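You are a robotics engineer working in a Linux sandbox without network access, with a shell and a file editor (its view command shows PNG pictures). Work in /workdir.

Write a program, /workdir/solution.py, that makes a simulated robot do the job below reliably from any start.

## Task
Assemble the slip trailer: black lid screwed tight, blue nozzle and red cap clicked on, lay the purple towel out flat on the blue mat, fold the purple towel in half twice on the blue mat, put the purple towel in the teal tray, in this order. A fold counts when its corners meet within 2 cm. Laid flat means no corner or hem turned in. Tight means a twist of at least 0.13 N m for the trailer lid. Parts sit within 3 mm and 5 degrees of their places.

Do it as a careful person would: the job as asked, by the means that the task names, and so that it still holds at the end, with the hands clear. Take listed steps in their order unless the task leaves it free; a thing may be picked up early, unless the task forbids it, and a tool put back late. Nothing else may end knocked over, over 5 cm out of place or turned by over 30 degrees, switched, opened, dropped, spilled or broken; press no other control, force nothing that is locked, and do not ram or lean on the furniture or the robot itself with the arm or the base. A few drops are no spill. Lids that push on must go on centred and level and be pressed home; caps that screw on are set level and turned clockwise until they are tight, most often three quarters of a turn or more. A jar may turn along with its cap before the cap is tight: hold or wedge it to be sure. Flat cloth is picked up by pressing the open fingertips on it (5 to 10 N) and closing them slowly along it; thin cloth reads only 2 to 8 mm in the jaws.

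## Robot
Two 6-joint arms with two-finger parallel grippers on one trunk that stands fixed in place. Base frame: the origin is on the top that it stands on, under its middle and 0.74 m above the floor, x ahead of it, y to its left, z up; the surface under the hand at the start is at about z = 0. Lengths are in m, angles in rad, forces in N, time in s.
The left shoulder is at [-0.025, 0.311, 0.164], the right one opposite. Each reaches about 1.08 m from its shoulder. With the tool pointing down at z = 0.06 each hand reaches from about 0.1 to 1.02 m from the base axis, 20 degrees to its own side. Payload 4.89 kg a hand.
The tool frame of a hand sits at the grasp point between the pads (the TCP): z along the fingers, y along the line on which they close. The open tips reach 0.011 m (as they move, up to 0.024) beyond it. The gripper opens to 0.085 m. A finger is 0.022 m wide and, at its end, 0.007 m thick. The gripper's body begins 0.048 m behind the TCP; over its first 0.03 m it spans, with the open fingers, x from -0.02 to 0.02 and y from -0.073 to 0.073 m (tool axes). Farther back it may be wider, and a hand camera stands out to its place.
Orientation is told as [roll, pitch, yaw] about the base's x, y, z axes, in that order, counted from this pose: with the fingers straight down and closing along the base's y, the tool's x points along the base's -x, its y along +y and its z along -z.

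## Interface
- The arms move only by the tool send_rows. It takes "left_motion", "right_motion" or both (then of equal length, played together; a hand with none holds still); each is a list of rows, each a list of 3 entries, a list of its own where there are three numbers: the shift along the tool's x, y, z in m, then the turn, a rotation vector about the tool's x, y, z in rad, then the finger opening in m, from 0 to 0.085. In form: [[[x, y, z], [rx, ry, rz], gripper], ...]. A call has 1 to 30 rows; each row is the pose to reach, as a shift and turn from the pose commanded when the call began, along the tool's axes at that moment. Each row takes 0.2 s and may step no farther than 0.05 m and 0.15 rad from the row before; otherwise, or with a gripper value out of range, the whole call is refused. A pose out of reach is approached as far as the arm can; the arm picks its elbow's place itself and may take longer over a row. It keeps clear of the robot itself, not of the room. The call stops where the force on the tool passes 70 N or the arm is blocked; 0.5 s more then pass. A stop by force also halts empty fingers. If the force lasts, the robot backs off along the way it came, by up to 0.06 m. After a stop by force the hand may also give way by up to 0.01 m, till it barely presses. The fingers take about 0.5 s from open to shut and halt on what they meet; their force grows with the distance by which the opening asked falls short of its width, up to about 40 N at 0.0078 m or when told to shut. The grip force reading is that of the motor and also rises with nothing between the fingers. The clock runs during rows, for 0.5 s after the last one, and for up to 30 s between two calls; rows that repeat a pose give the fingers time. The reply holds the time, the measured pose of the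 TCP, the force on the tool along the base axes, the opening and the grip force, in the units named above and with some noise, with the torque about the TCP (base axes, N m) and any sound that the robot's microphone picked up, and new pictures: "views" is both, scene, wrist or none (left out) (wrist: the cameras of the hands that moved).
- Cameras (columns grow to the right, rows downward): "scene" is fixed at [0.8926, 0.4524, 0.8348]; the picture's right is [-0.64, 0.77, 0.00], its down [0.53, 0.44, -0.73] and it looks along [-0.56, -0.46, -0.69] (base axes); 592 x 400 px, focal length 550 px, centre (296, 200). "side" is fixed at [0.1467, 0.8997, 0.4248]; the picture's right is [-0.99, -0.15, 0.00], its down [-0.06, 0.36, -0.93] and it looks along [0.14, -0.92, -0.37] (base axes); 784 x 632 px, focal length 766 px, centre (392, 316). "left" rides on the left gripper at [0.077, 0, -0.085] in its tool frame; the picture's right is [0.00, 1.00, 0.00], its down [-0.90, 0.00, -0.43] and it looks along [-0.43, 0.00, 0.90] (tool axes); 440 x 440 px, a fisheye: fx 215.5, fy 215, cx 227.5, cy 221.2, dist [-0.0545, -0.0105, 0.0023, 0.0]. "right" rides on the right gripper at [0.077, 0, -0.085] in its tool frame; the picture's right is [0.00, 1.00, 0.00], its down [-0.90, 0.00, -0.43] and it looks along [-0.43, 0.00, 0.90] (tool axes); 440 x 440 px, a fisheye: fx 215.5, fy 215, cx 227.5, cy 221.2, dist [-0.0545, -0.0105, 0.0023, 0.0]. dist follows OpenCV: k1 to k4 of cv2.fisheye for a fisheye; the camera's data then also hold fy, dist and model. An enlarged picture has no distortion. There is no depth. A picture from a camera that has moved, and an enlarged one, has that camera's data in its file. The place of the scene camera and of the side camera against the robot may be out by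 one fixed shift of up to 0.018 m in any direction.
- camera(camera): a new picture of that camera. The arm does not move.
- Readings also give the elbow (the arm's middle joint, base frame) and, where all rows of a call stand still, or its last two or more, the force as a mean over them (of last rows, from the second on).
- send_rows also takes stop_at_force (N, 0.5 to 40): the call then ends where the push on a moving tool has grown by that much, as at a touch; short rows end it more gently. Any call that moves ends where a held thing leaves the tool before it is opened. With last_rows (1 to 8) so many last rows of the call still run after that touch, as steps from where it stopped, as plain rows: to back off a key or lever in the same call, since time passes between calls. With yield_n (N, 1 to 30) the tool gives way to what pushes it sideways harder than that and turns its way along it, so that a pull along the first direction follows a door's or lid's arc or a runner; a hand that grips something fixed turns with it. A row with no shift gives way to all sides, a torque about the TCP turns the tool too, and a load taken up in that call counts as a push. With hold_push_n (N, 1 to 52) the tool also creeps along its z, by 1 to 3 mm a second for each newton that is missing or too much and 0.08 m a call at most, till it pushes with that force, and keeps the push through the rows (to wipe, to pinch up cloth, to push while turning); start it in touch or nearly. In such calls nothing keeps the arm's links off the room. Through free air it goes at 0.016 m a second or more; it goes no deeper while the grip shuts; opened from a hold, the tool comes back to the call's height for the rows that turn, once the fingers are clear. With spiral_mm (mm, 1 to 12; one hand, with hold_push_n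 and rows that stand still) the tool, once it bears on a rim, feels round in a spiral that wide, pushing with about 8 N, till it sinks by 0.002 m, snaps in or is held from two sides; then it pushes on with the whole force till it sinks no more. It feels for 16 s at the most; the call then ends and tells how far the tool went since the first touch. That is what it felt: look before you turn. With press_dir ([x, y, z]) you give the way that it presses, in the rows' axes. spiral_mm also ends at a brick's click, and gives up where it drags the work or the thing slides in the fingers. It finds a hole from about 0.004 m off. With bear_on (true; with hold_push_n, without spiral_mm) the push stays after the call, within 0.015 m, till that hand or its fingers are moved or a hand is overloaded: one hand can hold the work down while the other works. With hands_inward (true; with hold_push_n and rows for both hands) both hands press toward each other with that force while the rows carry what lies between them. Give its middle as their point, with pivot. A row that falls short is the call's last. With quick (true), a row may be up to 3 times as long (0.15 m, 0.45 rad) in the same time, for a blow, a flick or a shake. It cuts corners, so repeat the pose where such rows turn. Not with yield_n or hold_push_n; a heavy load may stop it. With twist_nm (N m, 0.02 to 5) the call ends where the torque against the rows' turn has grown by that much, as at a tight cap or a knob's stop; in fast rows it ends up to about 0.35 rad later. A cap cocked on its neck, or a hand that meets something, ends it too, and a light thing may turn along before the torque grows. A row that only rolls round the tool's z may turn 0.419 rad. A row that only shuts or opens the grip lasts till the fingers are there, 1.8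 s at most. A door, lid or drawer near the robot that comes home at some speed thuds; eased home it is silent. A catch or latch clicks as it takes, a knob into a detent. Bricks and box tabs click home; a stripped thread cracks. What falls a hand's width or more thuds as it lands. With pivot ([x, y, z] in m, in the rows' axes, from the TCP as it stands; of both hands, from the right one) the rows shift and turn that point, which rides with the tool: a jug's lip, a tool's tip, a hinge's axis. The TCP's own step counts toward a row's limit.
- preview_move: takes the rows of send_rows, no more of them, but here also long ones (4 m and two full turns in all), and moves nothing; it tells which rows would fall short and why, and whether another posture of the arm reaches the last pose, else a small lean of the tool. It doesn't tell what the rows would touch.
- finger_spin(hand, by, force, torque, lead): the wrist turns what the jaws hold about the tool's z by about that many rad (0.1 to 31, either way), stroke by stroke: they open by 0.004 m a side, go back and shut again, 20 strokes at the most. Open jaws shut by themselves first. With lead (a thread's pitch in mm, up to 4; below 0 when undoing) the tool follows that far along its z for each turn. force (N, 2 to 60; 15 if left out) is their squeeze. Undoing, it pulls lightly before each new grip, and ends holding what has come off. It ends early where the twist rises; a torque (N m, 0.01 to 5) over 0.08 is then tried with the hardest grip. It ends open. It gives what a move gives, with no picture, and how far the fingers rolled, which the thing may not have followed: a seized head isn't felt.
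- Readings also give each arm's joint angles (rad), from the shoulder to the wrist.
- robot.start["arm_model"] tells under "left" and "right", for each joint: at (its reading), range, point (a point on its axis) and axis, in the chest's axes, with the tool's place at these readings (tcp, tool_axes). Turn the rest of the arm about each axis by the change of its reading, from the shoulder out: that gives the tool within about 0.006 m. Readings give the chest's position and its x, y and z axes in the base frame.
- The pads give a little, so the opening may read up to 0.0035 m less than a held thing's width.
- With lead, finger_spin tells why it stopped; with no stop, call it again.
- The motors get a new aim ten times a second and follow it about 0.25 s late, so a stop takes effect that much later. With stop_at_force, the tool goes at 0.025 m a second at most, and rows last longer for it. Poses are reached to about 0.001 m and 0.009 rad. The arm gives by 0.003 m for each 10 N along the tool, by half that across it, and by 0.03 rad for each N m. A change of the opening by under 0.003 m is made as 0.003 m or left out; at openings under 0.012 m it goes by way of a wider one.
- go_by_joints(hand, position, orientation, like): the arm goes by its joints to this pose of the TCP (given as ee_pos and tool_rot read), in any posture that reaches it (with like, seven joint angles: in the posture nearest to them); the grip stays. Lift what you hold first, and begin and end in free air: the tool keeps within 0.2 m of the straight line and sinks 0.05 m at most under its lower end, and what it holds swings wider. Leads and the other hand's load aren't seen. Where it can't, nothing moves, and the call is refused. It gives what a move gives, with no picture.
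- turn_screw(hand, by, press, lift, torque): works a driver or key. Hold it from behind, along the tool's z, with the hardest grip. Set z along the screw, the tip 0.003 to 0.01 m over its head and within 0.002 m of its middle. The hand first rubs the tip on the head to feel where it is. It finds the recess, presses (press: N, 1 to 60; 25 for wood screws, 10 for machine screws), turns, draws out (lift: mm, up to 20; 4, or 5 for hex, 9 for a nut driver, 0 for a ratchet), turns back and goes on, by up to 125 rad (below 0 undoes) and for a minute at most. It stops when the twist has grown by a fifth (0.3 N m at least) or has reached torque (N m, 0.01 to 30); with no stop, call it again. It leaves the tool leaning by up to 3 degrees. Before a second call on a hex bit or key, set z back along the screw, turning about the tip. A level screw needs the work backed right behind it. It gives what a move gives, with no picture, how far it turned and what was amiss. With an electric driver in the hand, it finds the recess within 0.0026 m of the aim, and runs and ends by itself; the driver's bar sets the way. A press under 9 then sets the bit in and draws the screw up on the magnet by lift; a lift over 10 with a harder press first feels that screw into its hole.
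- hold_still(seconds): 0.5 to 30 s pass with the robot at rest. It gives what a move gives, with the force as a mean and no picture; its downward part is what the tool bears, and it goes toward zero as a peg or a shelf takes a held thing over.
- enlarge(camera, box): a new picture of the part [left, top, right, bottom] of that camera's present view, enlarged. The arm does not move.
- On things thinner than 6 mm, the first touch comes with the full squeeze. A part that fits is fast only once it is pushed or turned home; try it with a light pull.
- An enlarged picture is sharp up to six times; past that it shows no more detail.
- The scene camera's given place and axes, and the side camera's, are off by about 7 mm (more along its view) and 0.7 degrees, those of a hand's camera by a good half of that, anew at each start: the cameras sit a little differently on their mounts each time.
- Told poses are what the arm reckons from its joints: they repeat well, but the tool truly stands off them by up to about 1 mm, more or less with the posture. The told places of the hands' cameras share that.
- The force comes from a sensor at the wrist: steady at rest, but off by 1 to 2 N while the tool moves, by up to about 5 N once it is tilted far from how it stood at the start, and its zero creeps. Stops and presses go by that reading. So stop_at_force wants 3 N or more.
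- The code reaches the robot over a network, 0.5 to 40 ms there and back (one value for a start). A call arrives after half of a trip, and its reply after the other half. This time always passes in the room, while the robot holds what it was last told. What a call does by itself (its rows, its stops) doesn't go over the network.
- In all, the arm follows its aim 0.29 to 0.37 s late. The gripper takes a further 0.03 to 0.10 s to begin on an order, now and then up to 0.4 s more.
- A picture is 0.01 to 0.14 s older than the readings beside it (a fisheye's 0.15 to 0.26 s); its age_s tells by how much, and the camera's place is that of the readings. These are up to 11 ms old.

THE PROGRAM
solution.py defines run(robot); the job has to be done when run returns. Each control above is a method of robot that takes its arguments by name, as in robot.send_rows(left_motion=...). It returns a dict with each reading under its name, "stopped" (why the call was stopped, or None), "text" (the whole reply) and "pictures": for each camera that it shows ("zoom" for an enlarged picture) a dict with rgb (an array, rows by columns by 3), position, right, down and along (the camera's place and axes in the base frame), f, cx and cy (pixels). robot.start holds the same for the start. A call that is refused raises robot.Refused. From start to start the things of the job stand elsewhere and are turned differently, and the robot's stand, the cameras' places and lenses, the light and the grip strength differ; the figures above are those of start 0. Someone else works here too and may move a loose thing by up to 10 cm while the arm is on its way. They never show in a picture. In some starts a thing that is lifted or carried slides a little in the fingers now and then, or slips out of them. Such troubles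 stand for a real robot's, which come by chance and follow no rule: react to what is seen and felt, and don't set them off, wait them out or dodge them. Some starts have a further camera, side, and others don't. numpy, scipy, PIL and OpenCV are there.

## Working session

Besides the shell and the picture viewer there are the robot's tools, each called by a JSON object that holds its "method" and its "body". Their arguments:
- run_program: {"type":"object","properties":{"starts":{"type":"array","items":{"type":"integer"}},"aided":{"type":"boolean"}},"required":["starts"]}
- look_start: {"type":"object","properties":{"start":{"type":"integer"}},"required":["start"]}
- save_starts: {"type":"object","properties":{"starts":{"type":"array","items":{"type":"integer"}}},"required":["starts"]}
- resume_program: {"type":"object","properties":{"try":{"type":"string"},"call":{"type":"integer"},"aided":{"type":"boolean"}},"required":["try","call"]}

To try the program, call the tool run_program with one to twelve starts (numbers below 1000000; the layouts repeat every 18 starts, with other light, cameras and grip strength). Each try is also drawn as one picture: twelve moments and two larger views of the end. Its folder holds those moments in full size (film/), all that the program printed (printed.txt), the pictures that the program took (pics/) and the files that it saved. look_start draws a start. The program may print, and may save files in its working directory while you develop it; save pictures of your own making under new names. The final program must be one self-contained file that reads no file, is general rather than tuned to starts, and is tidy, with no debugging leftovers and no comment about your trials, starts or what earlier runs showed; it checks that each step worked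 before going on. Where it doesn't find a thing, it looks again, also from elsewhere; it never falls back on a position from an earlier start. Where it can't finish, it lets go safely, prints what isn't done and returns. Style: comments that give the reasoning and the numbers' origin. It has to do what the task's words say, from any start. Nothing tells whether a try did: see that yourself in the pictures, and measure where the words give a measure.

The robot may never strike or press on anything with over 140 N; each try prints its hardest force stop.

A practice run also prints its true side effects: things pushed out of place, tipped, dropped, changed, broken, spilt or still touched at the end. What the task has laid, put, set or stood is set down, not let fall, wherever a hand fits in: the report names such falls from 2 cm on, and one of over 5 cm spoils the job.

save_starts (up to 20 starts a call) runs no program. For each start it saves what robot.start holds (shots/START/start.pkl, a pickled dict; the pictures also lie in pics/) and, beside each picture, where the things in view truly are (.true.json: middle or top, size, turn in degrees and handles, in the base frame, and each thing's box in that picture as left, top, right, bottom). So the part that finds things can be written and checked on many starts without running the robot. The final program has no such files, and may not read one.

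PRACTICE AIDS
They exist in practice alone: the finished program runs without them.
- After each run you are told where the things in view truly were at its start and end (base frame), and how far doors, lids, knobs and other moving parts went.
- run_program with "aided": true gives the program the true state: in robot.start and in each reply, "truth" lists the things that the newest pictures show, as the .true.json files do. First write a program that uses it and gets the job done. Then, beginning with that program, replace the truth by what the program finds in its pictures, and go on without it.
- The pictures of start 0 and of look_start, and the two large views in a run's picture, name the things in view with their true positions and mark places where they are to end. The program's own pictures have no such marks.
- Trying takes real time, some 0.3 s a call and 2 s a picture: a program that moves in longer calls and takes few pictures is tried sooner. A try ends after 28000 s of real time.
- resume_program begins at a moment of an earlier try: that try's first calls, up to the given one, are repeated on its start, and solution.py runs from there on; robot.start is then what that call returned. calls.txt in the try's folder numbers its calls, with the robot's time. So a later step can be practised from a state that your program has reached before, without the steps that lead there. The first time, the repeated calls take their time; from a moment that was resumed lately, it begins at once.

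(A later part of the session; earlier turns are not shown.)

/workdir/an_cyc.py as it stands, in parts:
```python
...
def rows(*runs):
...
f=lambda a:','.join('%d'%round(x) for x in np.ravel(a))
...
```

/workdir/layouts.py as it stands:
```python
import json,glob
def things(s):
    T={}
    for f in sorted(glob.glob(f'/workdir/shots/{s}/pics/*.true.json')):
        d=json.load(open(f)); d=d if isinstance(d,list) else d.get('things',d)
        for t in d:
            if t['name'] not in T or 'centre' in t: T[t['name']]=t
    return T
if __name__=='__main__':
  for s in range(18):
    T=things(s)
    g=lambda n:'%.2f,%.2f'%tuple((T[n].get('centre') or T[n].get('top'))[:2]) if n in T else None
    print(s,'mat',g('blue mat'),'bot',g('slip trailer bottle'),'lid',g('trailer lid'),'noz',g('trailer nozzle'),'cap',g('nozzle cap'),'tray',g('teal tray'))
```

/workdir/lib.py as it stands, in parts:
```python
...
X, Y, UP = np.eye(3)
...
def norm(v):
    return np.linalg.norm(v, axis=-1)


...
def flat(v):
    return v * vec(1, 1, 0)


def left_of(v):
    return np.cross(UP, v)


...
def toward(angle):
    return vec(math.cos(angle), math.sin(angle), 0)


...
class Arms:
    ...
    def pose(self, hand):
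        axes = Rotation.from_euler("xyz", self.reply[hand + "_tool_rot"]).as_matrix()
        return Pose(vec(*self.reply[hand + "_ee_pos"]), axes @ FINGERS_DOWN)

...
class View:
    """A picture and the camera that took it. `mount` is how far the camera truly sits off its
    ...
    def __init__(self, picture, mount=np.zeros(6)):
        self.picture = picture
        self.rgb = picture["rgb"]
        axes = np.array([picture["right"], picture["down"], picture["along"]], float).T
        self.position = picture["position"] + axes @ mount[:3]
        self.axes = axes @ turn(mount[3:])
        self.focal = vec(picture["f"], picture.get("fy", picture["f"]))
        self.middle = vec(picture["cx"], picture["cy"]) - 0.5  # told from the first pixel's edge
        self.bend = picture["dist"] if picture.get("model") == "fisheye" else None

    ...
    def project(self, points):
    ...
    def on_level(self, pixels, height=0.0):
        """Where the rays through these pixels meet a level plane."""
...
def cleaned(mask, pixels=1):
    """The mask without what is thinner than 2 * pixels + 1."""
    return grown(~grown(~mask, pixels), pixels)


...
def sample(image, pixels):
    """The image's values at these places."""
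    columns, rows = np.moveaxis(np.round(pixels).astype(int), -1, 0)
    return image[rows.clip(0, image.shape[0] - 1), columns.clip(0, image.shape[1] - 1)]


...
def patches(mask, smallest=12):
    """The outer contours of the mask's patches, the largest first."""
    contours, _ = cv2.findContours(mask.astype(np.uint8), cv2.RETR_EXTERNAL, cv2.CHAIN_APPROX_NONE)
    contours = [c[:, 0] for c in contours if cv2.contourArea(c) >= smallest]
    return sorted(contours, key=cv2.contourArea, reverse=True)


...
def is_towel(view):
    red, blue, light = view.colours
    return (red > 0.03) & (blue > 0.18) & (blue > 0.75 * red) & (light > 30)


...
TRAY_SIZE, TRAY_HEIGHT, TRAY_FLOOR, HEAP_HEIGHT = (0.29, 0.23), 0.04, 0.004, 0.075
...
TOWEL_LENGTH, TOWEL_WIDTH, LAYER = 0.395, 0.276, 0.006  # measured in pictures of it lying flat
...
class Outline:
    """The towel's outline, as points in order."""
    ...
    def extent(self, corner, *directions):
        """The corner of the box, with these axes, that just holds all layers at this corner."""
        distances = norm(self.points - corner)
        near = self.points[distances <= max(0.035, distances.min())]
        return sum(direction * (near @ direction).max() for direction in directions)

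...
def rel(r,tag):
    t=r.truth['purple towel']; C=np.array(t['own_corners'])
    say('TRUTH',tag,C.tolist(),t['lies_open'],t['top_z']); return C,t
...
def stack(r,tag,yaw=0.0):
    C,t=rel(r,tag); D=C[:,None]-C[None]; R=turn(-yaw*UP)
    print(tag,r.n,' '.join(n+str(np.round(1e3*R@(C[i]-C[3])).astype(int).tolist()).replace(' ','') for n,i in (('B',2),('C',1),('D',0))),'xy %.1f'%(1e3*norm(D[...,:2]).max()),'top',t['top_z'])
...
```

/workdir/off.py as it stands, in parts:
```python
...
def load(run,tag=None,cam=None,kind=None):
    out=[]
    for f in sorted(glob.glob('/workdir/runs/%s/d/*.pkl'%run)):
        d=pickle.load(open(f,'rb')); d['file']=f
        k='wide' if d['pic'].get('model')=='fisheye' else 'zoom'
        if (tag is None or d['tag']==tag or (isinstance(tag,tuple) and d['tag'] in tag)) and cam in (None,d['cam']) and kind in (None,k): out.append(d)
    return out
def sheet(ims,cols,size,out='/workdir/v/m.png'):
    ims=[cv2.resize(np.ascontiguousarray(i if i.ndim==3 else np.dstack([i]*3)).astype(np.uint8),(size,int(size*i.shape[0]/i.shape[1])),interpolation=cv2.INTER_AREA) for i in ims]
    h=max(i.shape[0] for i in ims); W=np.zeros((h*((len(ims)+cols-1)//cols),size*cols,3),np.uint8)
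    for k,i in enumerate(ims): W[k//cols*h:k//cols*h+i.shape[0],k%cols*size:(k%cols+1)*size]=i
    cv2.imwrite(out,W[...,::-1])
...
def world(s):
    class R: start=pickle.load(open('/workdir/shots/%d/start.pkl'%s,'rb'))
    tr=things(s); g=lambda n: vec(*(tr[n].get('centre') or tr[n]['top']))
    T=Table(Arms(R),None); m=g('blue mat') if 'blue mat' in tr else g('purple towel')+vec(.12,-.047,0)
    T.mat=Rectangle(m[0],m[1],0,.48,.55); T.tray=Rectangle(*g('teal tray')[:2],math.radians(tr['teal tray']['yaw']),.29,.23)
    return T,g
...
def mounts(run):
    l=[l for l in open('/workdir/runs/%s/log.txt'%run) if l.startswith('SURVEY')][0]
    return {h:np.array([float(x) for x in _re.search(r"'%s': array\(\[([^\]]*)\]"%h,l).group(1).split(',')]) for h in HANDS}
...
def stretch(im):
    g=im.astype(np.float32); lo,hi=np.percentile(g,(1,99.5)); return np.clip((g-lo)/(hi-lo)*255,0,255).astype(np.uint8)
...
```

View /workdir/runs/087_start210/film.png

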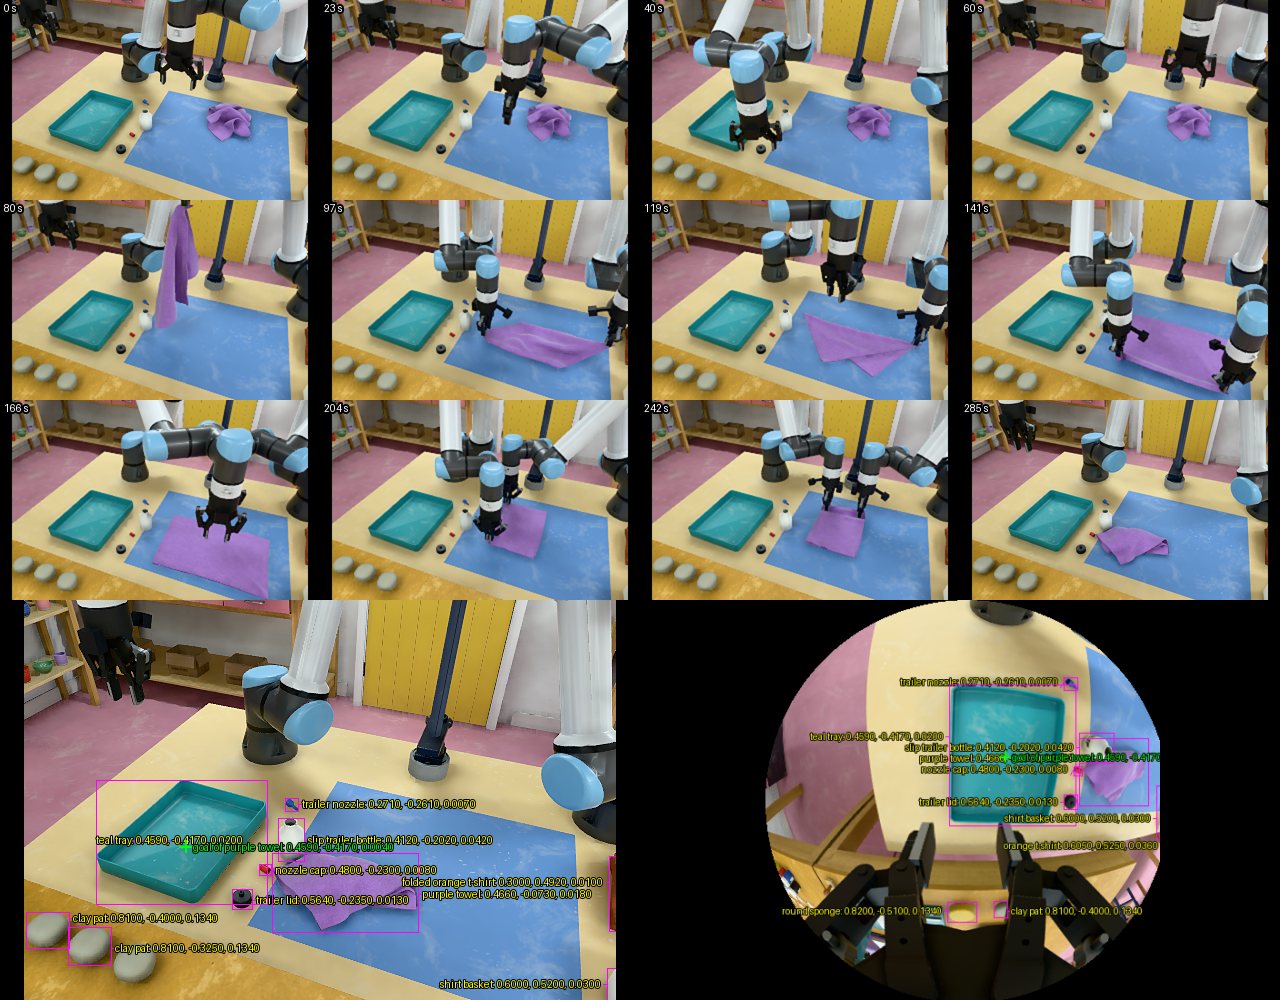

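```bash
cd /workdir && cat > an_gap.py <<'EOF'
import sys
from an_cyc import *
for R in rows(*sys.argv[1:]):
    L=R['log']
    if 'LIFTED' not in L: continue
    pre,post=L.split('LIFTED')[:2]
    g=[re.findall(r'gap ([\d.]+) ([\d.]+)',pre)[-2]]+re.findall(r' r t .*?gap ([\d.]+) ([\d.]+)',post)[:5]
    if R['V'].get('cpos',75)>90: continue
    print(R['run'],' '.join('%d/%d'%(float(a)*1e4,float(b)) for a,b in g),'| %s/%s=%.0f'%(f(R['trayr'][:,0]),f(R['trayr'][:,1]),R['trayx']) if 'trayx' in R else R.get('err'))
EOF
python3 an_gap.py 081 083 084 085 086 087 | awk '{print}' | cut -c1-130
```

```text
081_start120 136/36 127/33 121/30 121/30 121/30 121/30 | 13,17,0/-9,-4,1=18
081_start121 137/31 133/30 126/28 126/27 126/28 126/27 | 12,16,-2/-2,0,3=18
081_start123 128/34 123/33 121/31 121/32 121/32 121/31 | 17,22,3/-13,-9,-2=24
081_start124 132/41 124/38 115/36 115/37 115/36 115/36 | 14,16,-3/0,4,2=19
081_start125 128/37 119/34 112/32 112/32 112/32 112/32 | 16,21,3/-12,-8,-4=23
081_start126 160/21 147/18 141/17 141/17 141/17 141/17 | 16,12,-4/-4,0,0=20
081_start127 124/39 120/39 120/37 120/37 120/37 120/37 | 9,16,-3/-5,-3,0=19
081_start129 148/21 140/19 135/18 135/18 135/18 135/17 | 9,12,-4/-2,-1,3=17
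083_start144 148/29 136/25 128/22 128/23 128/22 128/22 | 4,7,-10/-1,5,9=17
083_start146 133/41 125/40 121/37 121/37 121/38 121/36 | 8,12,-3/0,7,7=16
083_start149 141/34 125/29 120/26 120/27 120/27 120/27 | -6,3,-13/10,15,16=21
083_start154 153/33 141/33 111/33 111/33 111/34 111/34 | 7,16,-2/-3,-7,-4=18
083_start155 127/35 120/34 120/33 120/33 120/33 120/33 | 5,11,-6/-1,3,4=17
083_start156 136/42 128/40 119/35 119/36 119/36 119/36 | 7,12,-7/2,4,7=19
083_start157 144/22 133/19 126/17 126/17 126/17 126/18 | 7,10,-8/2,2,5=18
084_start160 151/23 141/22 128/18 128/18 128/18 128/18 | 8,13,-6/2,-3,4=21
084_start161 125/43 120/41 115/39 115/39 115/39 115/39 | 11,18,2/-11,-8,-4=20
084_start162 157/23 149/21 132/16 132/16 132/16 132/16 | 12,12,-5/-4,-2,-2=17
084_start163 128/35 120/34 115/32 115/32 115/32 115/32 | 4,9,-9/1,2,4=18
084_start164 127/43 123/43 120/41 120/41 120/40 120/41 | 4,25,7/2,6,10=26
084_start165 127/35 125/33 120/31 120/31 120/31 120/31 | 7,12,-7/-1,0,8=21
084_start167 148/21 137/18 131/17 131/17 131/17 131/17 | 9,12,-9/2,6,4=20
084_start169 136/29 128/27 120/25 120/25 120/25 120/25 | 5,14,-5/0,3,5=19
084_start171 133/39 124/35 115/32 115/32 115/32 115/33 | 1,16,-1/-1,1,-3=17
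084_start172 128/41 122/39 115/36 115/36 115/36 112/36 | 4,10,-7/0,3,9=18
085_start173 148/24 131/19 128/19 128/18 128/19 128/19 | 8,8,-8/-2,3,8=18
085_start174 135/29 127/28 120/26 120/26 120/26 120/26 | 7,11,-7/0,1,5=18
085_start175 148/24 136/21 133/20 133/20 133/20 133/19 | 14,12,-7/2,7,7=22
085_start176 157/25 140/21 132/19 132/19 132/19 132/20 | 11,11,-7/-1,-2,-2=18
085_start178 151/22 140/21 133/19 133/19 133/19 133/19 | 14,12,-6/-7,-2,0=21
085_start179 151/25 139/22 132/21 132/21 132/21 132/21 | 12,15,-5/-1,2,1=20
085_start180 152/24 140/23 128/21 128/21 128/21 128/20 | 11,10,-7/1,3,6=19
085_start181 147/40 140/35 123/29 123/30 123/29 123/29 | 7,13,-5/-1,2,6=18
085_start182 137/33 123/29 120/27 120/27 120/27 120/26 | 8,11,-7/-1,0,5=19
085_start183 143/23 136/20 127/19 127/19 127/19 127/19 | 8,10,-7/-1,1,5=18
085_start184 129/38 123/37 115/34 115/34 115/35 115/35 | 11,15,-1/-4,0,2=17
085_start185 132/30 124/29 120/28 120/28 120/27 120/27 | 6,11,-8/-2,2,5=19
086_start187 162/22 156/19 133/14 133/15 133/14 133/14 | 15,15,-4/-8,-1,0=21
086_start189 132/33 124/29 120/28 120/27 120/27 115/27 | 6,11,-9/0,0,4=20
086_start190 136/27 128/25 123/24 123/24 123/24 123/24 | 10,12,-2/-3,-2,0=14
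086_start191 139/27 133/24 122/23 122/23 122/22 122/23 | 15,12,-8/2,5,5=23
086_start192 127/36 121/35 115/33 115/34 115/34 115/34 | 6,9,-8/-1,2,4=17
086_start193 133/37 122/33 115/31 115/31 115/30 115/31 | 4,8,-8/-2,0,10=19
086_start194 128/35 121/34 115/33 115/33 115/33 115/33 | 7,13,-5/-4,-2,3=19
086_start196 120/41 120/39 115/38 115/37 115/37 115/38 | 10,14,-4/-10,-6,1=20
086_start197 155/20 139/17 133/16 133/16 133/16 133/16 | 10,10,-8/-6,0,5=20
086_start198 144/23 132/21 128/19 128/19 128/19 128/18 | 10,15,-4/-6,-4,-1=19
086_start199 124/39 121/37 115/36 115/36 115/36 115/36 | 9,12,-6/1,0,5=19
086_start200 160/24 153/22 133/17 133/16 133/17 133/17 | 14,14,-3/-9,-2,0=19
087_start201 124/40 124/38 115/36 115/36 115/36 115/35 | 5,16,0/-1,-7,-2=17
087_start202 143/24 136/21 128/19 128/19 128/19 128/19 | 9,12,-6/2,2,2=18
087_start203 128/36 125/35 115/33 115/32 115/32 115/33 | 8,12,-5/-2,0,2=17
087_start205 130/44 119/41 112/37 112/38 112/38 112/38 | 9,15,-5/1,0,-3=20
087_start207 152/23 144/21 133/18 133/18 133/18 133/17 | 13,7,-13/-1,8,9=28
087_start208 144/35 137/32 127/29 127/28 127/28 127/29 | 6,13,-2/-2,-1,0=15
087_start209 147/24 136/22 133/20 133/20 133/20 133/20 | 8,10,-9/1,4,6=19
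087_start211 141/42 136/41 80/17 80/16 80/17 80/17 | 36,38,21/62,80,94=96
087_start212 141/25 128/22 122/20 122/20 122/20 122/19 | 8,14,-5/0,-1,4=20
087_start214 147/30 133/25 123/23 123/23 123/23 123/23 | 17,18,-2/-6,2,-1=20
087_start215 128/33 124/32 120/30 120/29 120/29 120/29 | 7,13,-5/-2,0,3=18
```

```bash
cd /workdir && cat > an_cling.py <<'EOF'
# all releases: did the fingers shut on something afterwards?
import sys,glob,re
n=0
for d in sorted(glob.glob('runs/07[6-9]_start*')+glob.glob('runs/08*_start*')+glob.glob('runs/09*_start*')):
    try: L=open(d+'/log.txt').read().split('\n')
    except OSError: continue
    last={}
    for l in L:
        m=re.match(r'(\d+) ([lr]) t ([\d.]+) \[.*?, .*?, ([-\d.]+)\].*gap ([\d.]+) ([\d.]+) (.*)',l)
        if not m: continue
        k,h,t,z,g,F,o=m.groups(); g=float(g); F=float(F); z=float(z)
        p=last.get(h)
        if p and p[0]>0.028 and p[1]<1 and z>0.12 and g<0.012 and abs(z-p[2])<0.004 and not o.strip():
            n+=1
            if g>0.0015: print(d,k,h,g,F,z)
        last[h]=(g,F,z)
print(n)
EOF
python3 an_cling.py
```

```text
runs/087_start210 130 r 0.0027 6.1 0.1867
1120
```

```bash
cd /workdir && cat > /tmp/t2.py <<'EOF'
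from off import *
def prof(z,M):
    v=View(z['pic'],M[z['cam']]); K=np.array(z['truth']['purple towel']['own_corners']); tray=z['cam']=='right'
    R=Rotation.from_euler('xyz',z['last'][z['cam']+'_tool_rot']).as_euler('xyz')[2]
    ahead=toward(R-math.pi if tray else R+math.pi/2); h=4*LAYER+(TRAY_FLOOR if tray else 0)
    px=patches(cleaned(is_towel(v),2),3000)[0]; o=Outline(v.on_level(px,h)); corner=o.extent(flat(K[1]),ahead,left_of(ahead))
    back,inward=np.meshgrid(np.arange(-0.01,0.05,0.0005),np.arange(0.008,0.022,0.0005))
    pixels=v.project(corner+h*UP-back[...,None]*ahead-inward[...,None]*left_of(ahead))
    hem=int(np.median(sample(is_towel(v),pixels).argmax(axis=1)))
    g=cv2.GaussianBlur(v.rgb.astype(np.float32),(0,0),1.5)
    P=np.log(np.stack([sample(g[...,k],pixels) for k in range(3)],-1)+10).mean(0)
    true=(K@ahead).max()-K[0]@ahead
    return P[hem:hem+70],true,sample(v.rgb,pixels)[:,hem:hem+70]
D=[]
for d in sorted(glob.glob('runs/08[34567]_start*')):
    run=d.split('/')[-1]; M=mounts(run)
    Z=[z for z in load(run,None,None,'zoom') if z['tag'] in('f2','tray') and z['pic']['position'][2]<0.215]
    for z in Z:
        K=np.array(z['truth']['purple towel']['own_corners'])
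        if K[:,2].argmax()!=0 or norm(K[:,:2]-K[0,:2]).max()>0.04: continue
        try: D.append((run,z['cam'],*prof(z,M)))
        except Exception as e: print(run,e)
pickle.dump(D,open('/tmp/prof.pkl','wb')); print(len(D))
S=[d for d in D if d[0][:3] in('086','087') and d[1]=='right'][:18]+[d for d in D if d[1]=='left'][-6:]
ims=[]
for run,cam,P,true,patch in S:
    im=np.full((200,280,3),255,np.uint8); im[:56]=cv2.resize(stretch(patch),(280,56))
    for y,c in ((P[:,1],(0,150,0)),(P[:,1]-P[:,[0,2]].mean(1),(200,0,0))):
        y=(y-np.median(y))*200; cv2.polylines(im,[np.column_stack([np.arange(len(y))*4,(110 if c[1] else 170)-y]).astype(np.int32)],False,c,1)
    cv2.line(im,(int(true*8000),56),(int(true*8000),200),(0,0,255)); cv2.putText(im,run[-3:]+cam[0],(220,195),0,0.45,(0,0,0)); ims.append(im)
sheet(ims,6,230)
EOF
./py /tmp/t2.py
```

```text
86
```

View /workdir/v/m.png

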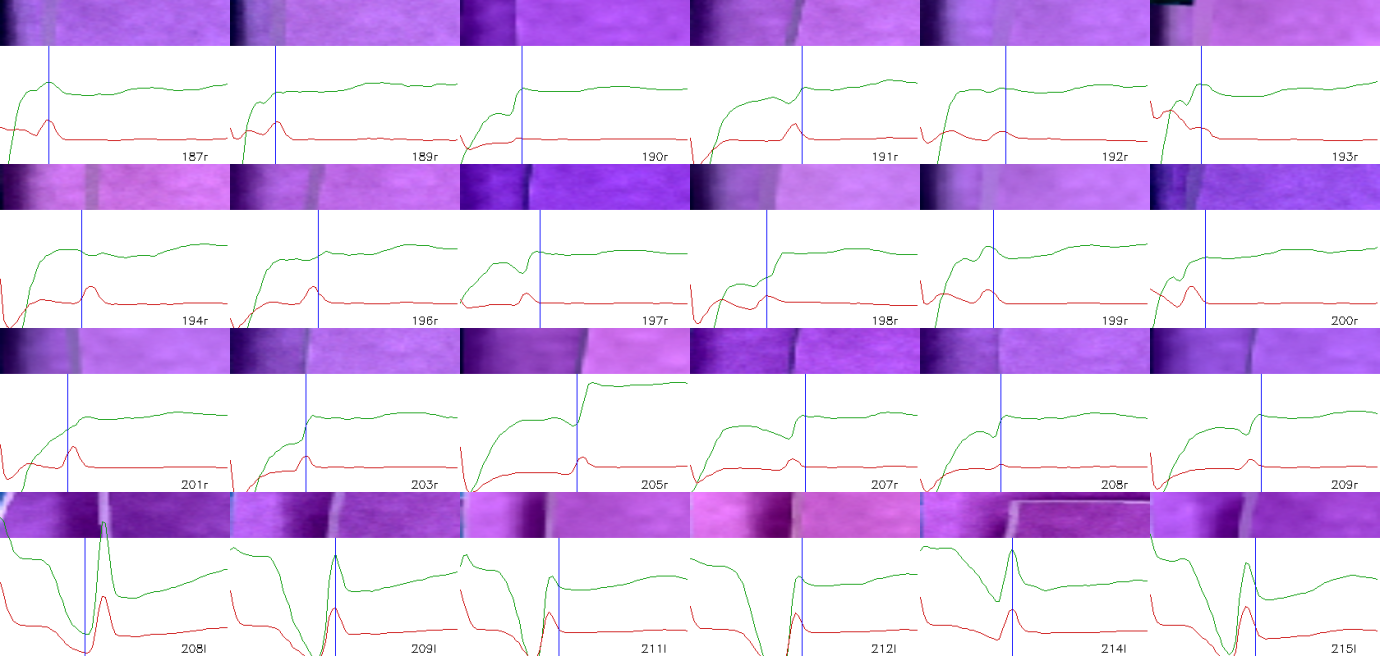

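```bash
cd /workdir && cat > /tmp/t3.py <<'EOF'
from off import *
D=pickle.load(open('/tmp/prof.pkl','rb'))
for k in (4,5,6):
  for s in (3,5):
   for mode in ('mean','min'):
    E=[]
    for run,cam,P,true,_ in D:
        g=(P[:,1]-P[:,[0,2]].mean(1))[s:]
        r=g[k:-k]-((g[:-2*k]+g[2*k:])/2 if mode=='mean' else np.maximum(g[:-2*k],g[2*k:]))
        i=np.argmax(r); E.append((run[-3:]+cam[0],(i+k+s)*.5-true*1e3,r.max(),true*1e3))
    e=np.array([x[1] for x in E]); tr=np.array([x[0][-1]=='r' for x in E])
    print(k,s,mode,'mat %.1f±%.1f tray %.1f±%.1f'%(np.median(e[~tr]),e[~tr].std(),np.median(e[tr]),e[tr].std()),'min peak %.3f'%min(x[2] for x in E),[(x[0],round(x[1],1),round(x[3])) for x in E if abs(x[1])>3])
print(sorted(round(x[2],3) for x in E)[:12])
EOF
./py /tmp/t3.py
```

```text
4 3 mean mat -1.4±1.2 tray -0.6±1.9 min peak 0.021 [('165r', np.float64(-3.3), 19), ('173l', np.float64(-3.1), 16), ('174l', np.float64(-3.1), 18), ('193r', np.float64(-4.3), 8), ('197l', np.float64(-3.4), 18), ('198l', np.float64(-3.5), 19), ('198l', np.float64(-3.5), 19), ('208r', np.float64(-8.3), 12)]
4 3 min mat -1.1±1.1 tray -0.6±1.7 min peak 0.008 [('165r', np.float64(-3.3), 19), ('193r', np.float64(-4.3), 8), ('197l', np.float64(-3.4), 18), ('198l', np.float64(-3.0), 19), ('198l', np.float64(-3.0), 19), ('198r', np.float64(-6.7), 12), ('208l', np.float64(3.1), 13)]
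4 5 mean mat -1.4±1.2 tray -0.4±1.1 min peak 0.021 [('165r', np.float64(-3.3), 19), ('173l', np.float64(-3.1), 16), ('174l', np.float64(-3.1), 18), ('197l', np.float64(-3.4), 18), ('198l', np.float64(-3.5), 19), ('198l', np.float64(-3.5), 19)]
4 5 min mat -1.1±1.1 tray -0.5±1.6 min peak 0.007 [('165r', np.float64(-3.3), 19), ('197l', np.float64(-3.4), 18), ('198l', np.float64(-3.0), 19), ('198l', np.float64(-3.0), 19), ('198r', np.float64(-6.7), 12), ('208l', np.float64(3.1), 13)]
5 3 mean mat -1.4±1.2 tray -0.7±2.3 min peak 0.021 [('165r', np.float64(-3.3), 19), ('173l', np.float64(-3.1), 16), ('174l', np.float64(-3.1), 18), ('193r', np.float64(-3.8), 8), ('197l', np.float64(-3.4), 18), ('198l', np.float64(-3.5), 19), ('198l', np.float64(-3.5), 19), ('198r', np.float64(-7.7), 12), ('208r', np.float64(-8.3), 12)]
5 3 min mat -1.4±1.1 tray -0.6±1.7 min peak 0.009 [('165r', np.float64(-3.3), 19), ('173l', np.float64(-3.1), 16), ('193r', np.float64(-3.8), 8), ('197l', np.float64(-3.4), 18), ('198l', np.float64(-3.0), 19), ('198l', np.float64(-3.5), 19), ('198r', np.float64(-6.7), 12)]
5 5 mean mat -1.4±1.2 tray -0.5±1.6 min peak 0.021 [('165r', np.float64(-3.3), 19), ('173l', np.float64(-3.1), 16), ('174l', np.float64(-3.1), 18), ('197l', np.float64(-3.4), 18), ('198l', np.float64(-3.5), 19), ('198l', np.float64(-3.5), 19), ('198r', np.float64(-6.7), 12)]
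5 5 min mat -1.4±1.1 tray -0.5±1.6 min peak 0.002 [('165r', np.float64(-3.3), 19), ('173l', np.float64(-3.1), 16), ('197l', np.float64(-3.4), 18), ('198l', np.float64(-3.0), 19), ('198l', np.float64(-3.5), 19), ('198r', np.float64(-6.7), 12)]
6 3 mean mat -1.4±1.1 tray -0.8±2.5 min peak 0.021 [('165r', np.float64(-3.3), 19), ('173l', np.float64(-3.1), 16), ('174l', np.float64(-3.1), 18), ('192r', np.float64(-8.6), 13), ('193r', np.float64(-3.3), 8), ('197l', np.float64(-3.4), 18), ('198l', np.float64(-3.0), 19), ('198l', np.float64(-3.5), 19), ('198r', np.float64(-7.2), 12), ('208r', np.float64(-7.3), 12)]
6 3 min mat -1.4±1.2 tray -0.5±3.5 min peak 0.003 [('165r', np.float64(-3.3), 19), ('173l', np.float64(-3.1), 16), ('174l', np.float64(-3.1), 18), ('192r', np.float64(-8.1), 13), ('193r', np.float64(13.7), 8), ('197l', np.float64(-3.4), 18), ('198l', np.float64(-3.0), 19), ('198l', np.float64(-3.5), 19), ('198r', np.float64(-6.7), 12)]
6 5 mean mat -1.4±1.1 tray -0.5±1.6 min peak 0.020 [('165r', np.float64(-3.3), 19), ('173l', np.float64(-3.1), 16), ('174l', np.float64(-3.1), 18), ('197l', np.float64(-3.4), 18), ('198l', np.float64(-3.0), 19), ('198l', np.float64(-3.5), 19), ('208r', np.float64(-6.8), 12)]
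6 5 min mat -1.4±1.2 tray -0.5±3.1 min peak 0.003 [('165r', np.float64(-3.3), 19), ('173l', np.float64(-3.1), 16), ('174l', np.float64(-3.1), 18), ('193r', np.float64(13.7), 8), ('197l', np.float64(-3.4), 18), ('198l', np.float64(-3.0), 19), ('198l', np.float64(-3.5), 19), ('198r', np.float64(-6.2), 12)]
[np.float32(0.003), np.float32(0.009), np.float32(0.017), np.float32(0.019), np.float32(0.032), np.float32(0.037), np.float32(0.042), np.float32(0.048), np.float32(0.048), np.float32(0.048), np.float32(0.05), np.float32(0.051)]
```

```bash
cd /workdir && ls && cp -r fin fin_ctx14 && wc -l fin/*.py && cat fin/h_cloth.py
```

```text
__pycache__
an_carry.py
an_cling.py
an_cyc.py
an_f1.py
an_flat.py
an_flip.py
an_gap.py
an_hook.py
an_post.py
an_redo.py
b.sh
exp
fin
fin_ctx11
fin_ctx12
fin_ctx13
fin_ctx8
fin_ctx9
last.sh
layouts.py
lg.sh
lib.py
lint.py
mkfinal.py
mont.py
off.py
pics
py
q.sh
runs
shots
sol_base1.py
solution.py
src
start0
sum.sh
topmap.py
v
   112 fin/a_geometry.py
   224 fin/b_arms.py
   191 fin/c_views.py
   138 fin/d_shapes.py
    54 fin/dev.py
   195 fin/e_table.py
   249 fin/f_parts.py
   274 fin/g_trailer.py
   280 fin/h_cloth.py
   340 fin/i_towel.py
    63 fin/y_survey.py
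  2120 total
# ---------------------------------------------------------------------------------------------
# Seeing and holding the towel
# ---------------------------------------------------------------------------------------------

TOWEL_LENGTH, TOWEL_WIDTH, LAYER = 0.395, 0.276, 0.006  # measured in pictures of it lying flat
DIAGONAL = math.hypot(TOWEL_LENGTH, TOWEL_WIDTH)
CLOTH_PUSH = 10  # N; with less the pads slide over a corner instead of gathering it
TIPS = fingertip(0.008)


class Outline:
    """The towel's outline, as points in order."""

    def __init__(self, points):
        self.points = flat(points)
        moments = cv2.moments(points[:, :2].astype(np.float32))
        self.area = moments["m00"]
        self.centre = vec(moments["m10"], moments["m01"], 0) / self.area

    def hems(self, score, length):
        """The point that scores highest, and the directions in which the outline leaves it."""
        tip = self.points[np.argmax(score)]
        ring = np.roll(self.points, -np.argmax(score), axis=0) - tip
        ring = ring[norm(ring) > length]
        return tip, unit(ring[0]), unit(ring[-1])

    def tip(self, score):
        """The point that scores highest, and the direction in which the cloth points there."""
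        tip, first, second = self.hems(score, 0.035)
        return tip, -unit(first + second)

    def farthest_from(self, point):
        return self.tip(norm(self.points - flat(point)))

    def extent(self, corner, *directions):
        """The corner of the box, with these axes, that just holds all layers at this corner."""
        distances = norm(self.points - corner)
        near = self.points[distances <= max(0.035, distances.min())]
        return sum(direction * (near @ direction).max() for direction in directions)

    def corners(self):
        """Near right, near left, far left, far right: where lines through the four sides meet."""
        box = Rectangle.around(self.points)
        ahead = toward((box.yaw + math.pi / 4) % (math.pi / 2) - math.pi / 4)
        lines = []
        for outward in (-left_of(ahead), -ahead, left_of(ahead), ahead):
            out, along = ((self.points - box.centre) @ axis for axis in (outward, left_of(outward)))
            side = self.points[(out > 0) & (abs(along) < 0.75 * along.max())]
            dx, dy, x, y = cv2.fitLine(side[:, :2].astype(np.float32) * 1000, cv2.DIST_HUBER, 0, 0.01, 0.001)[:, 0]
            lines.append(np.cross(vec(x / 1000, y / 1000, 1), vec(dx, dy, 0)))
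        crossing = np.cross(lines, np.roll(lines, -1, axis=0))
        return flat(crossing / crossing[:, 2:])

    @property
    def sides(self):
        """The lengths of the near, left, far and right side."""
        return norm(np.roll(self.corners, -1, axis=0) - self.corners)

    @property
    def blunt(self):
        """For each corner, how far the cloth stays short of it."""
        return norm(self.points - self.corners[:, None]).min(axis=1)

    def is_oblong(self, near, left):
        """Whether it has four good corners, and sides of these lengths give or take 16 mm."""
        return abs(self.sides - (near, left, near, left)).max() < 0.016 and self.blunt.max() < 0.02


def upper_hem(view, outline):
    """A point on the hem that runs across the towel, where it casts a thin shadow on the layer below."""
    light = np.log(view.rgb[..., 1].astype(np.float32) + 10)
    shadow = cv2.GaussianBlur(light, (0, 0), 3) - cv2.GaussianBlur(light, (0, 0), 1)
    within = ~grown(~is_towel(view), 7) & (norm(view.ground - outline.centre) < DIAGONAL / 2)
    return np.median(view.ground[within][np.argsort(shadow[within])[-60:]], axis=0)


def tips_of(pose):
    return pose.p + TIPS * pose.R[:, 2]


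def with_tips_at(point, R):
    return Pose(point - TIPS * R[:, 2], R)


class Pinch(namedtuple("Pinch", "outer outward yaw gap roll layers", defaults=(0.04, 0.0, 0))):
    """A way to take cloth. One fingertip comes down at `outer`, the other `gap` further inward; a
    `roll` lowers the outer one. With `layers`, the inner finger stays while the outer one sweeps
    that many hems up to it. Without, both gather a ridge midway."""

    def pose(self, height):
        R = leaning(self.outward, self.roll) @ down(self.yaw)
        middle = flat(self.outer) + self.gap / 2 * self.inward + height * UP
        return Pose(middle - fingertip(self.gap) * R[:, 2], R)

    @property
    def inward(self):
        return leaning(self.outward, self.roll) @ -self.outward

    def closing(self, pose):
        gaps = (self.gap, self.gap, *np.arange(self.gap - 0.007, 0.0119, -0.007), 0, 0)
        creep = self.inward / 2 if self.layers else 0 * X
        return [(Pose(pose.p + creep * (self.gap - max(gap, 0.004 * self.layers)), pose.R), gap)
                for gap in gaps]


def ridge_at(point, yaw, gap=0.04):
    """The pinch that raises a ridge at this point, running along `yaw`."""
    across = left_of(toward(yaw))
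    return Pinch(point + gap / 2 * across, across, yaw, gap)


class Cloth:
    """Both hands' work with the towel."""

    def __init__(self, table):
        self.table, self.arms, self.eyes = table, table.arms, table.eyes

    @property
    def origin(self):
        return self.table.towel_origin

    def outline(self, view, height=LAYER / 2):
        for pixels in patches(cleaned(is_towel(view), 1), 300):
            outline = Outline(view.on_level(pixels, height))
            if self.table.holds(outline.centre) and outline.area > 0.008:
                return outline
        raise Trouble("the towel is not to be seen")

    def park(self, *hands):
        for hand in hands:
            if norm(self.arms.pose(hand).p - PARKED[hand].p) > 0.01:
                self.arms.travel(hand, PARKED[hand], OPEN)

    def hover(self, hand, point, height, yaw=0.0):
        """Bring the hand's camera `height` straight above `point`."""
        R = down(yaw)
        self.arms.travel(hand, Pose(flat(point) + height * UP - R @ CAMERA_PLACE, R), OPEN)

    def look(self, hand, point, height, layers=1):
        self.hover(hand, point, height)
        return self.outline(self.eyes.wide(hand), LAYER * (layers - 0.5))

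    def corner_view(self, hand, corner, height):
        """An enlarged picture of a corner that lies this high, and the outline in it."""
        view = self.eyes.close(hand, flat(corner) + height * UP, 0.055)
        for pixels in patches(cleaned(is_towel(view), 2), 3000):
            return view, Outline(view.on_level(pixels, height))
        raise Trouble("a corner of the towel is not where it should be")

    def stagger(self, hand, corner, ahead, height):
        """The corner that is ahead and to the left, and how far the top layer's hem lies back from it.
        Seen from above, its rim is light and its shadow lies on the layer below."""
        self.hover(hand, corner - 0.008 * ahead, 0.2, heading(ahead) + (math.pi if hand == RIGHT else -math.pi / 2))
        view, outline = self.corner_view(hand, corner, height)
        corner = outline.extent(corner, ahead, left_of(ahead))
        back, inward = np.meshgrid(np.arange(-0.01, 0.05, 0.0005), np.arange(0.008, 0.022, 0.0005))
        pixels = view.project(corner + height * UP - back[..., None] * ahead - inward[..., None] * left_of(ahead))
        hem = int(np.median(sample(is_towel(view), pixels).argmax(axis=1)))
        green = cv2.GaussianBlur(view.rgb[..., 1].astype(np.float32), (0, 0), 1.5)
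        light = np.log(sample(green, pixels) + 10).mean(axis=0)[hem + 6:]
        rise = light[3:] - light[:-3]
        say('STAGGER', 0.0005 * (np.argmax(rise) + 7.5) + 0.0017, rise.max())
        # The rim is part of the layer: the corner lies 1.7 mm behind the step in brightness.
        return corner, 0.0005 * (np.argmax(rise) + 7.5) + 0.0017 if rise.max() > 0.03 else 0.0

    def pinch(self, pinches, top=0.015):
        """Take the cloth, whose upper side lies under `top`."""
        arms = self.arms
        for hand, pinch in pinches.items():
            arms.travel(hand, pinch.pose(0.08 + top), pinch.gap)
        arms.move({hand: pinch.pose(top) for hand, pinch in pinches.items()}, seconds=1.2)
        for hand, pinch in pinches.items():
            arms.settle(hand, pinch.pose(top), 0.001)
            arms.touch(hand, top + 0.01)
        for group in [pinches] if all(pinch.layers for pinch in pinches.values()) else pinches:
            hands = group if group is pinches else [group]
            closing = {hand: pinches[hand].closing(arms.pose(hand)) for hand in hands}
            if arms.send(closing, hold_push_n=CLOTH_PUSH):
                arms.grip(hands, 0, 0)  # a stop halts the fingers
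        say('PINCH', [(arms.gap(hand), arms.reply[hand + '_finger_force']) for hand in pinches])
        self.check(pinches)

    def holds(self, hand):
        """Shut on nothing, the fingers read under 1 mm; on a doubled layer they read 4 mm."""
        return self.arms.gap(hand) > 0.002 and self.arms.reply[hand + "_finger_force"] > 1

    def check(self, hands):
        for hand in hands:
            if not self.holds(hand):
                raise Trouble(f"the {hand} hand has no hold of the towel")

    def check_free(self, hands):
        """Cloth can cling to an open pad. Then the fingers do not shut, high over the table."""
        arms = self.arms
        arms.grip(hands, 0)
        if any(map(self.holds, hands)):
            arms.grip(hands, OPEN)
            arms.shift(hands, 0.15 * UP)
            arms.grip(hands, 0)
        for hand in filter(self.holds, hands):
            self.to_height([hand], 0.08)
            arms.grip(HANDS, OPEN)
            raise DeadEnd(f"the towel clings to the {hand} hand")

    def sweep(self, ways, seconds):
        self.arms.follow(ways, seconds=seconds)
        self.check(ways)

    def carry(self, goals, seconds=1.2):
        """At 0.13 m and 0.45 rad a second on average, which hardly sets the towel swinging."""
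        starts = {hand: self.arms.pose(hand) for hand in goals}
        for hand, goal in goals.items():
            seconds = max(seconds, norm(goal.p - starts[hand].p) / 0.13,
                          norm(turn_between(starts[hand].R, goal.R)) / 0.45)
        self.sweep({hand: between(starts[hand], goal) for hand, goal in goals.items()}, seconds)

    def swing(self, hand, goal):
        """As carry(), but for one hand, and the way round that the wrist's joints allow."""
        way = round_the_base(hand, self.arms.pose(hand), goal)
        steps = list(itertools.pairwise(map(way, np.linspace(0, 1, 9))))
        self.sweep({hand: way}, max(1.2, sum(norm(b.p - a.p) for a, b in steps) / 0.13,
                                    sum(norm(turn_between(a.R, b.R)) for a, b in steps) / 0.45))

    def to_height(self, hands, height, offset=np.zeros(3), seconds=1.2):
        poses = {hand: self.arms.pose(hand) for hand in hands}
        self.carry({hand: Pose(flat(pose.p) + offset + height * UP, pose.R)
                    for hand, pose in poses.items()}, seconds)

    def lay(self, hands, run, height, roll=0.0, seconds=5.6, brush=0.3):
        """Lay the hanging cloth down behind the hands as they move by `run` and sink to `height`.

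        They sink late, so that the free end brushes the table and trails instead of tucking under.
        A `roll` bends the held end the other way while the free end lands: two layers that bend
        only one way slide 10 mm along each other."""
        starts = {hand: self.arms.pose(hand) for hand in hands}

        def leaned(hand, offset, share):
            R = leaning(unit(run), share * roll) @ starts[hand].R
            return with_tips_at(tips_of(starts[hand]) + offset, R)

        def laying(hand, s):
            sunk = min(1.0, s / 0.9)
            drop = (tips_of(starts[hand])[2] - height) * (brush * sunk + (1 - brush) * sunk**2.2)
            return leaned(hand, s * run - drop * UP, 1 - smooth((s - 0.54) / 0.46))

        if roll:
            self.sweep({hand: functools.partial(leaned, hand, 0) for hand in hands}, roll / 0.4)
            say('GAPS', [self.arms.gap(hand) for hand in hands])
        self.sweep({hand: functools.partial(laying, hand) for hand in hands}, seconds)

    def release(self, hands):
        self.arms.grip(hands, 0.04, 0.04)
        self.arms.shift(hands, 0.15 * UP)
        self.check_free(hands)

    def let_go(self):
        """After a mishap: put down what the hands still hold, and take them clear."""
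        arms, mat = self.arms, self.table.mat
        arms.wait()
        holding = list(filter(self.holds, HANDS))
        for hand in HANDS:
            if hand not in holding:
                with contextlib.suppress(Trouble):
                    arms.grip([hand], 0.04, 0.04)
                    self.park(hand)
        with contextlib.suppress(Trouble):
            for hand in holding:
                pose = arms.pose(hand)
                if mat.outside(pose.p) > 0 and pose.p[2] > 0.2:
                    self.swing(hand, Pose(self.origin + vec(0, -0.1, pose.p[2]), down()))
        if holding:
            with contextlib.suppress(Trouble):
                self.to_height(holding, 0.06)
            with contextlib.suppress(Trouble):
                self.release(holding)
        for hand in 2 * HANDS:  # one arm may have to wait till the other is out of its way
            with contextlib.suppress(Trouble):
                self.park(hand)
```

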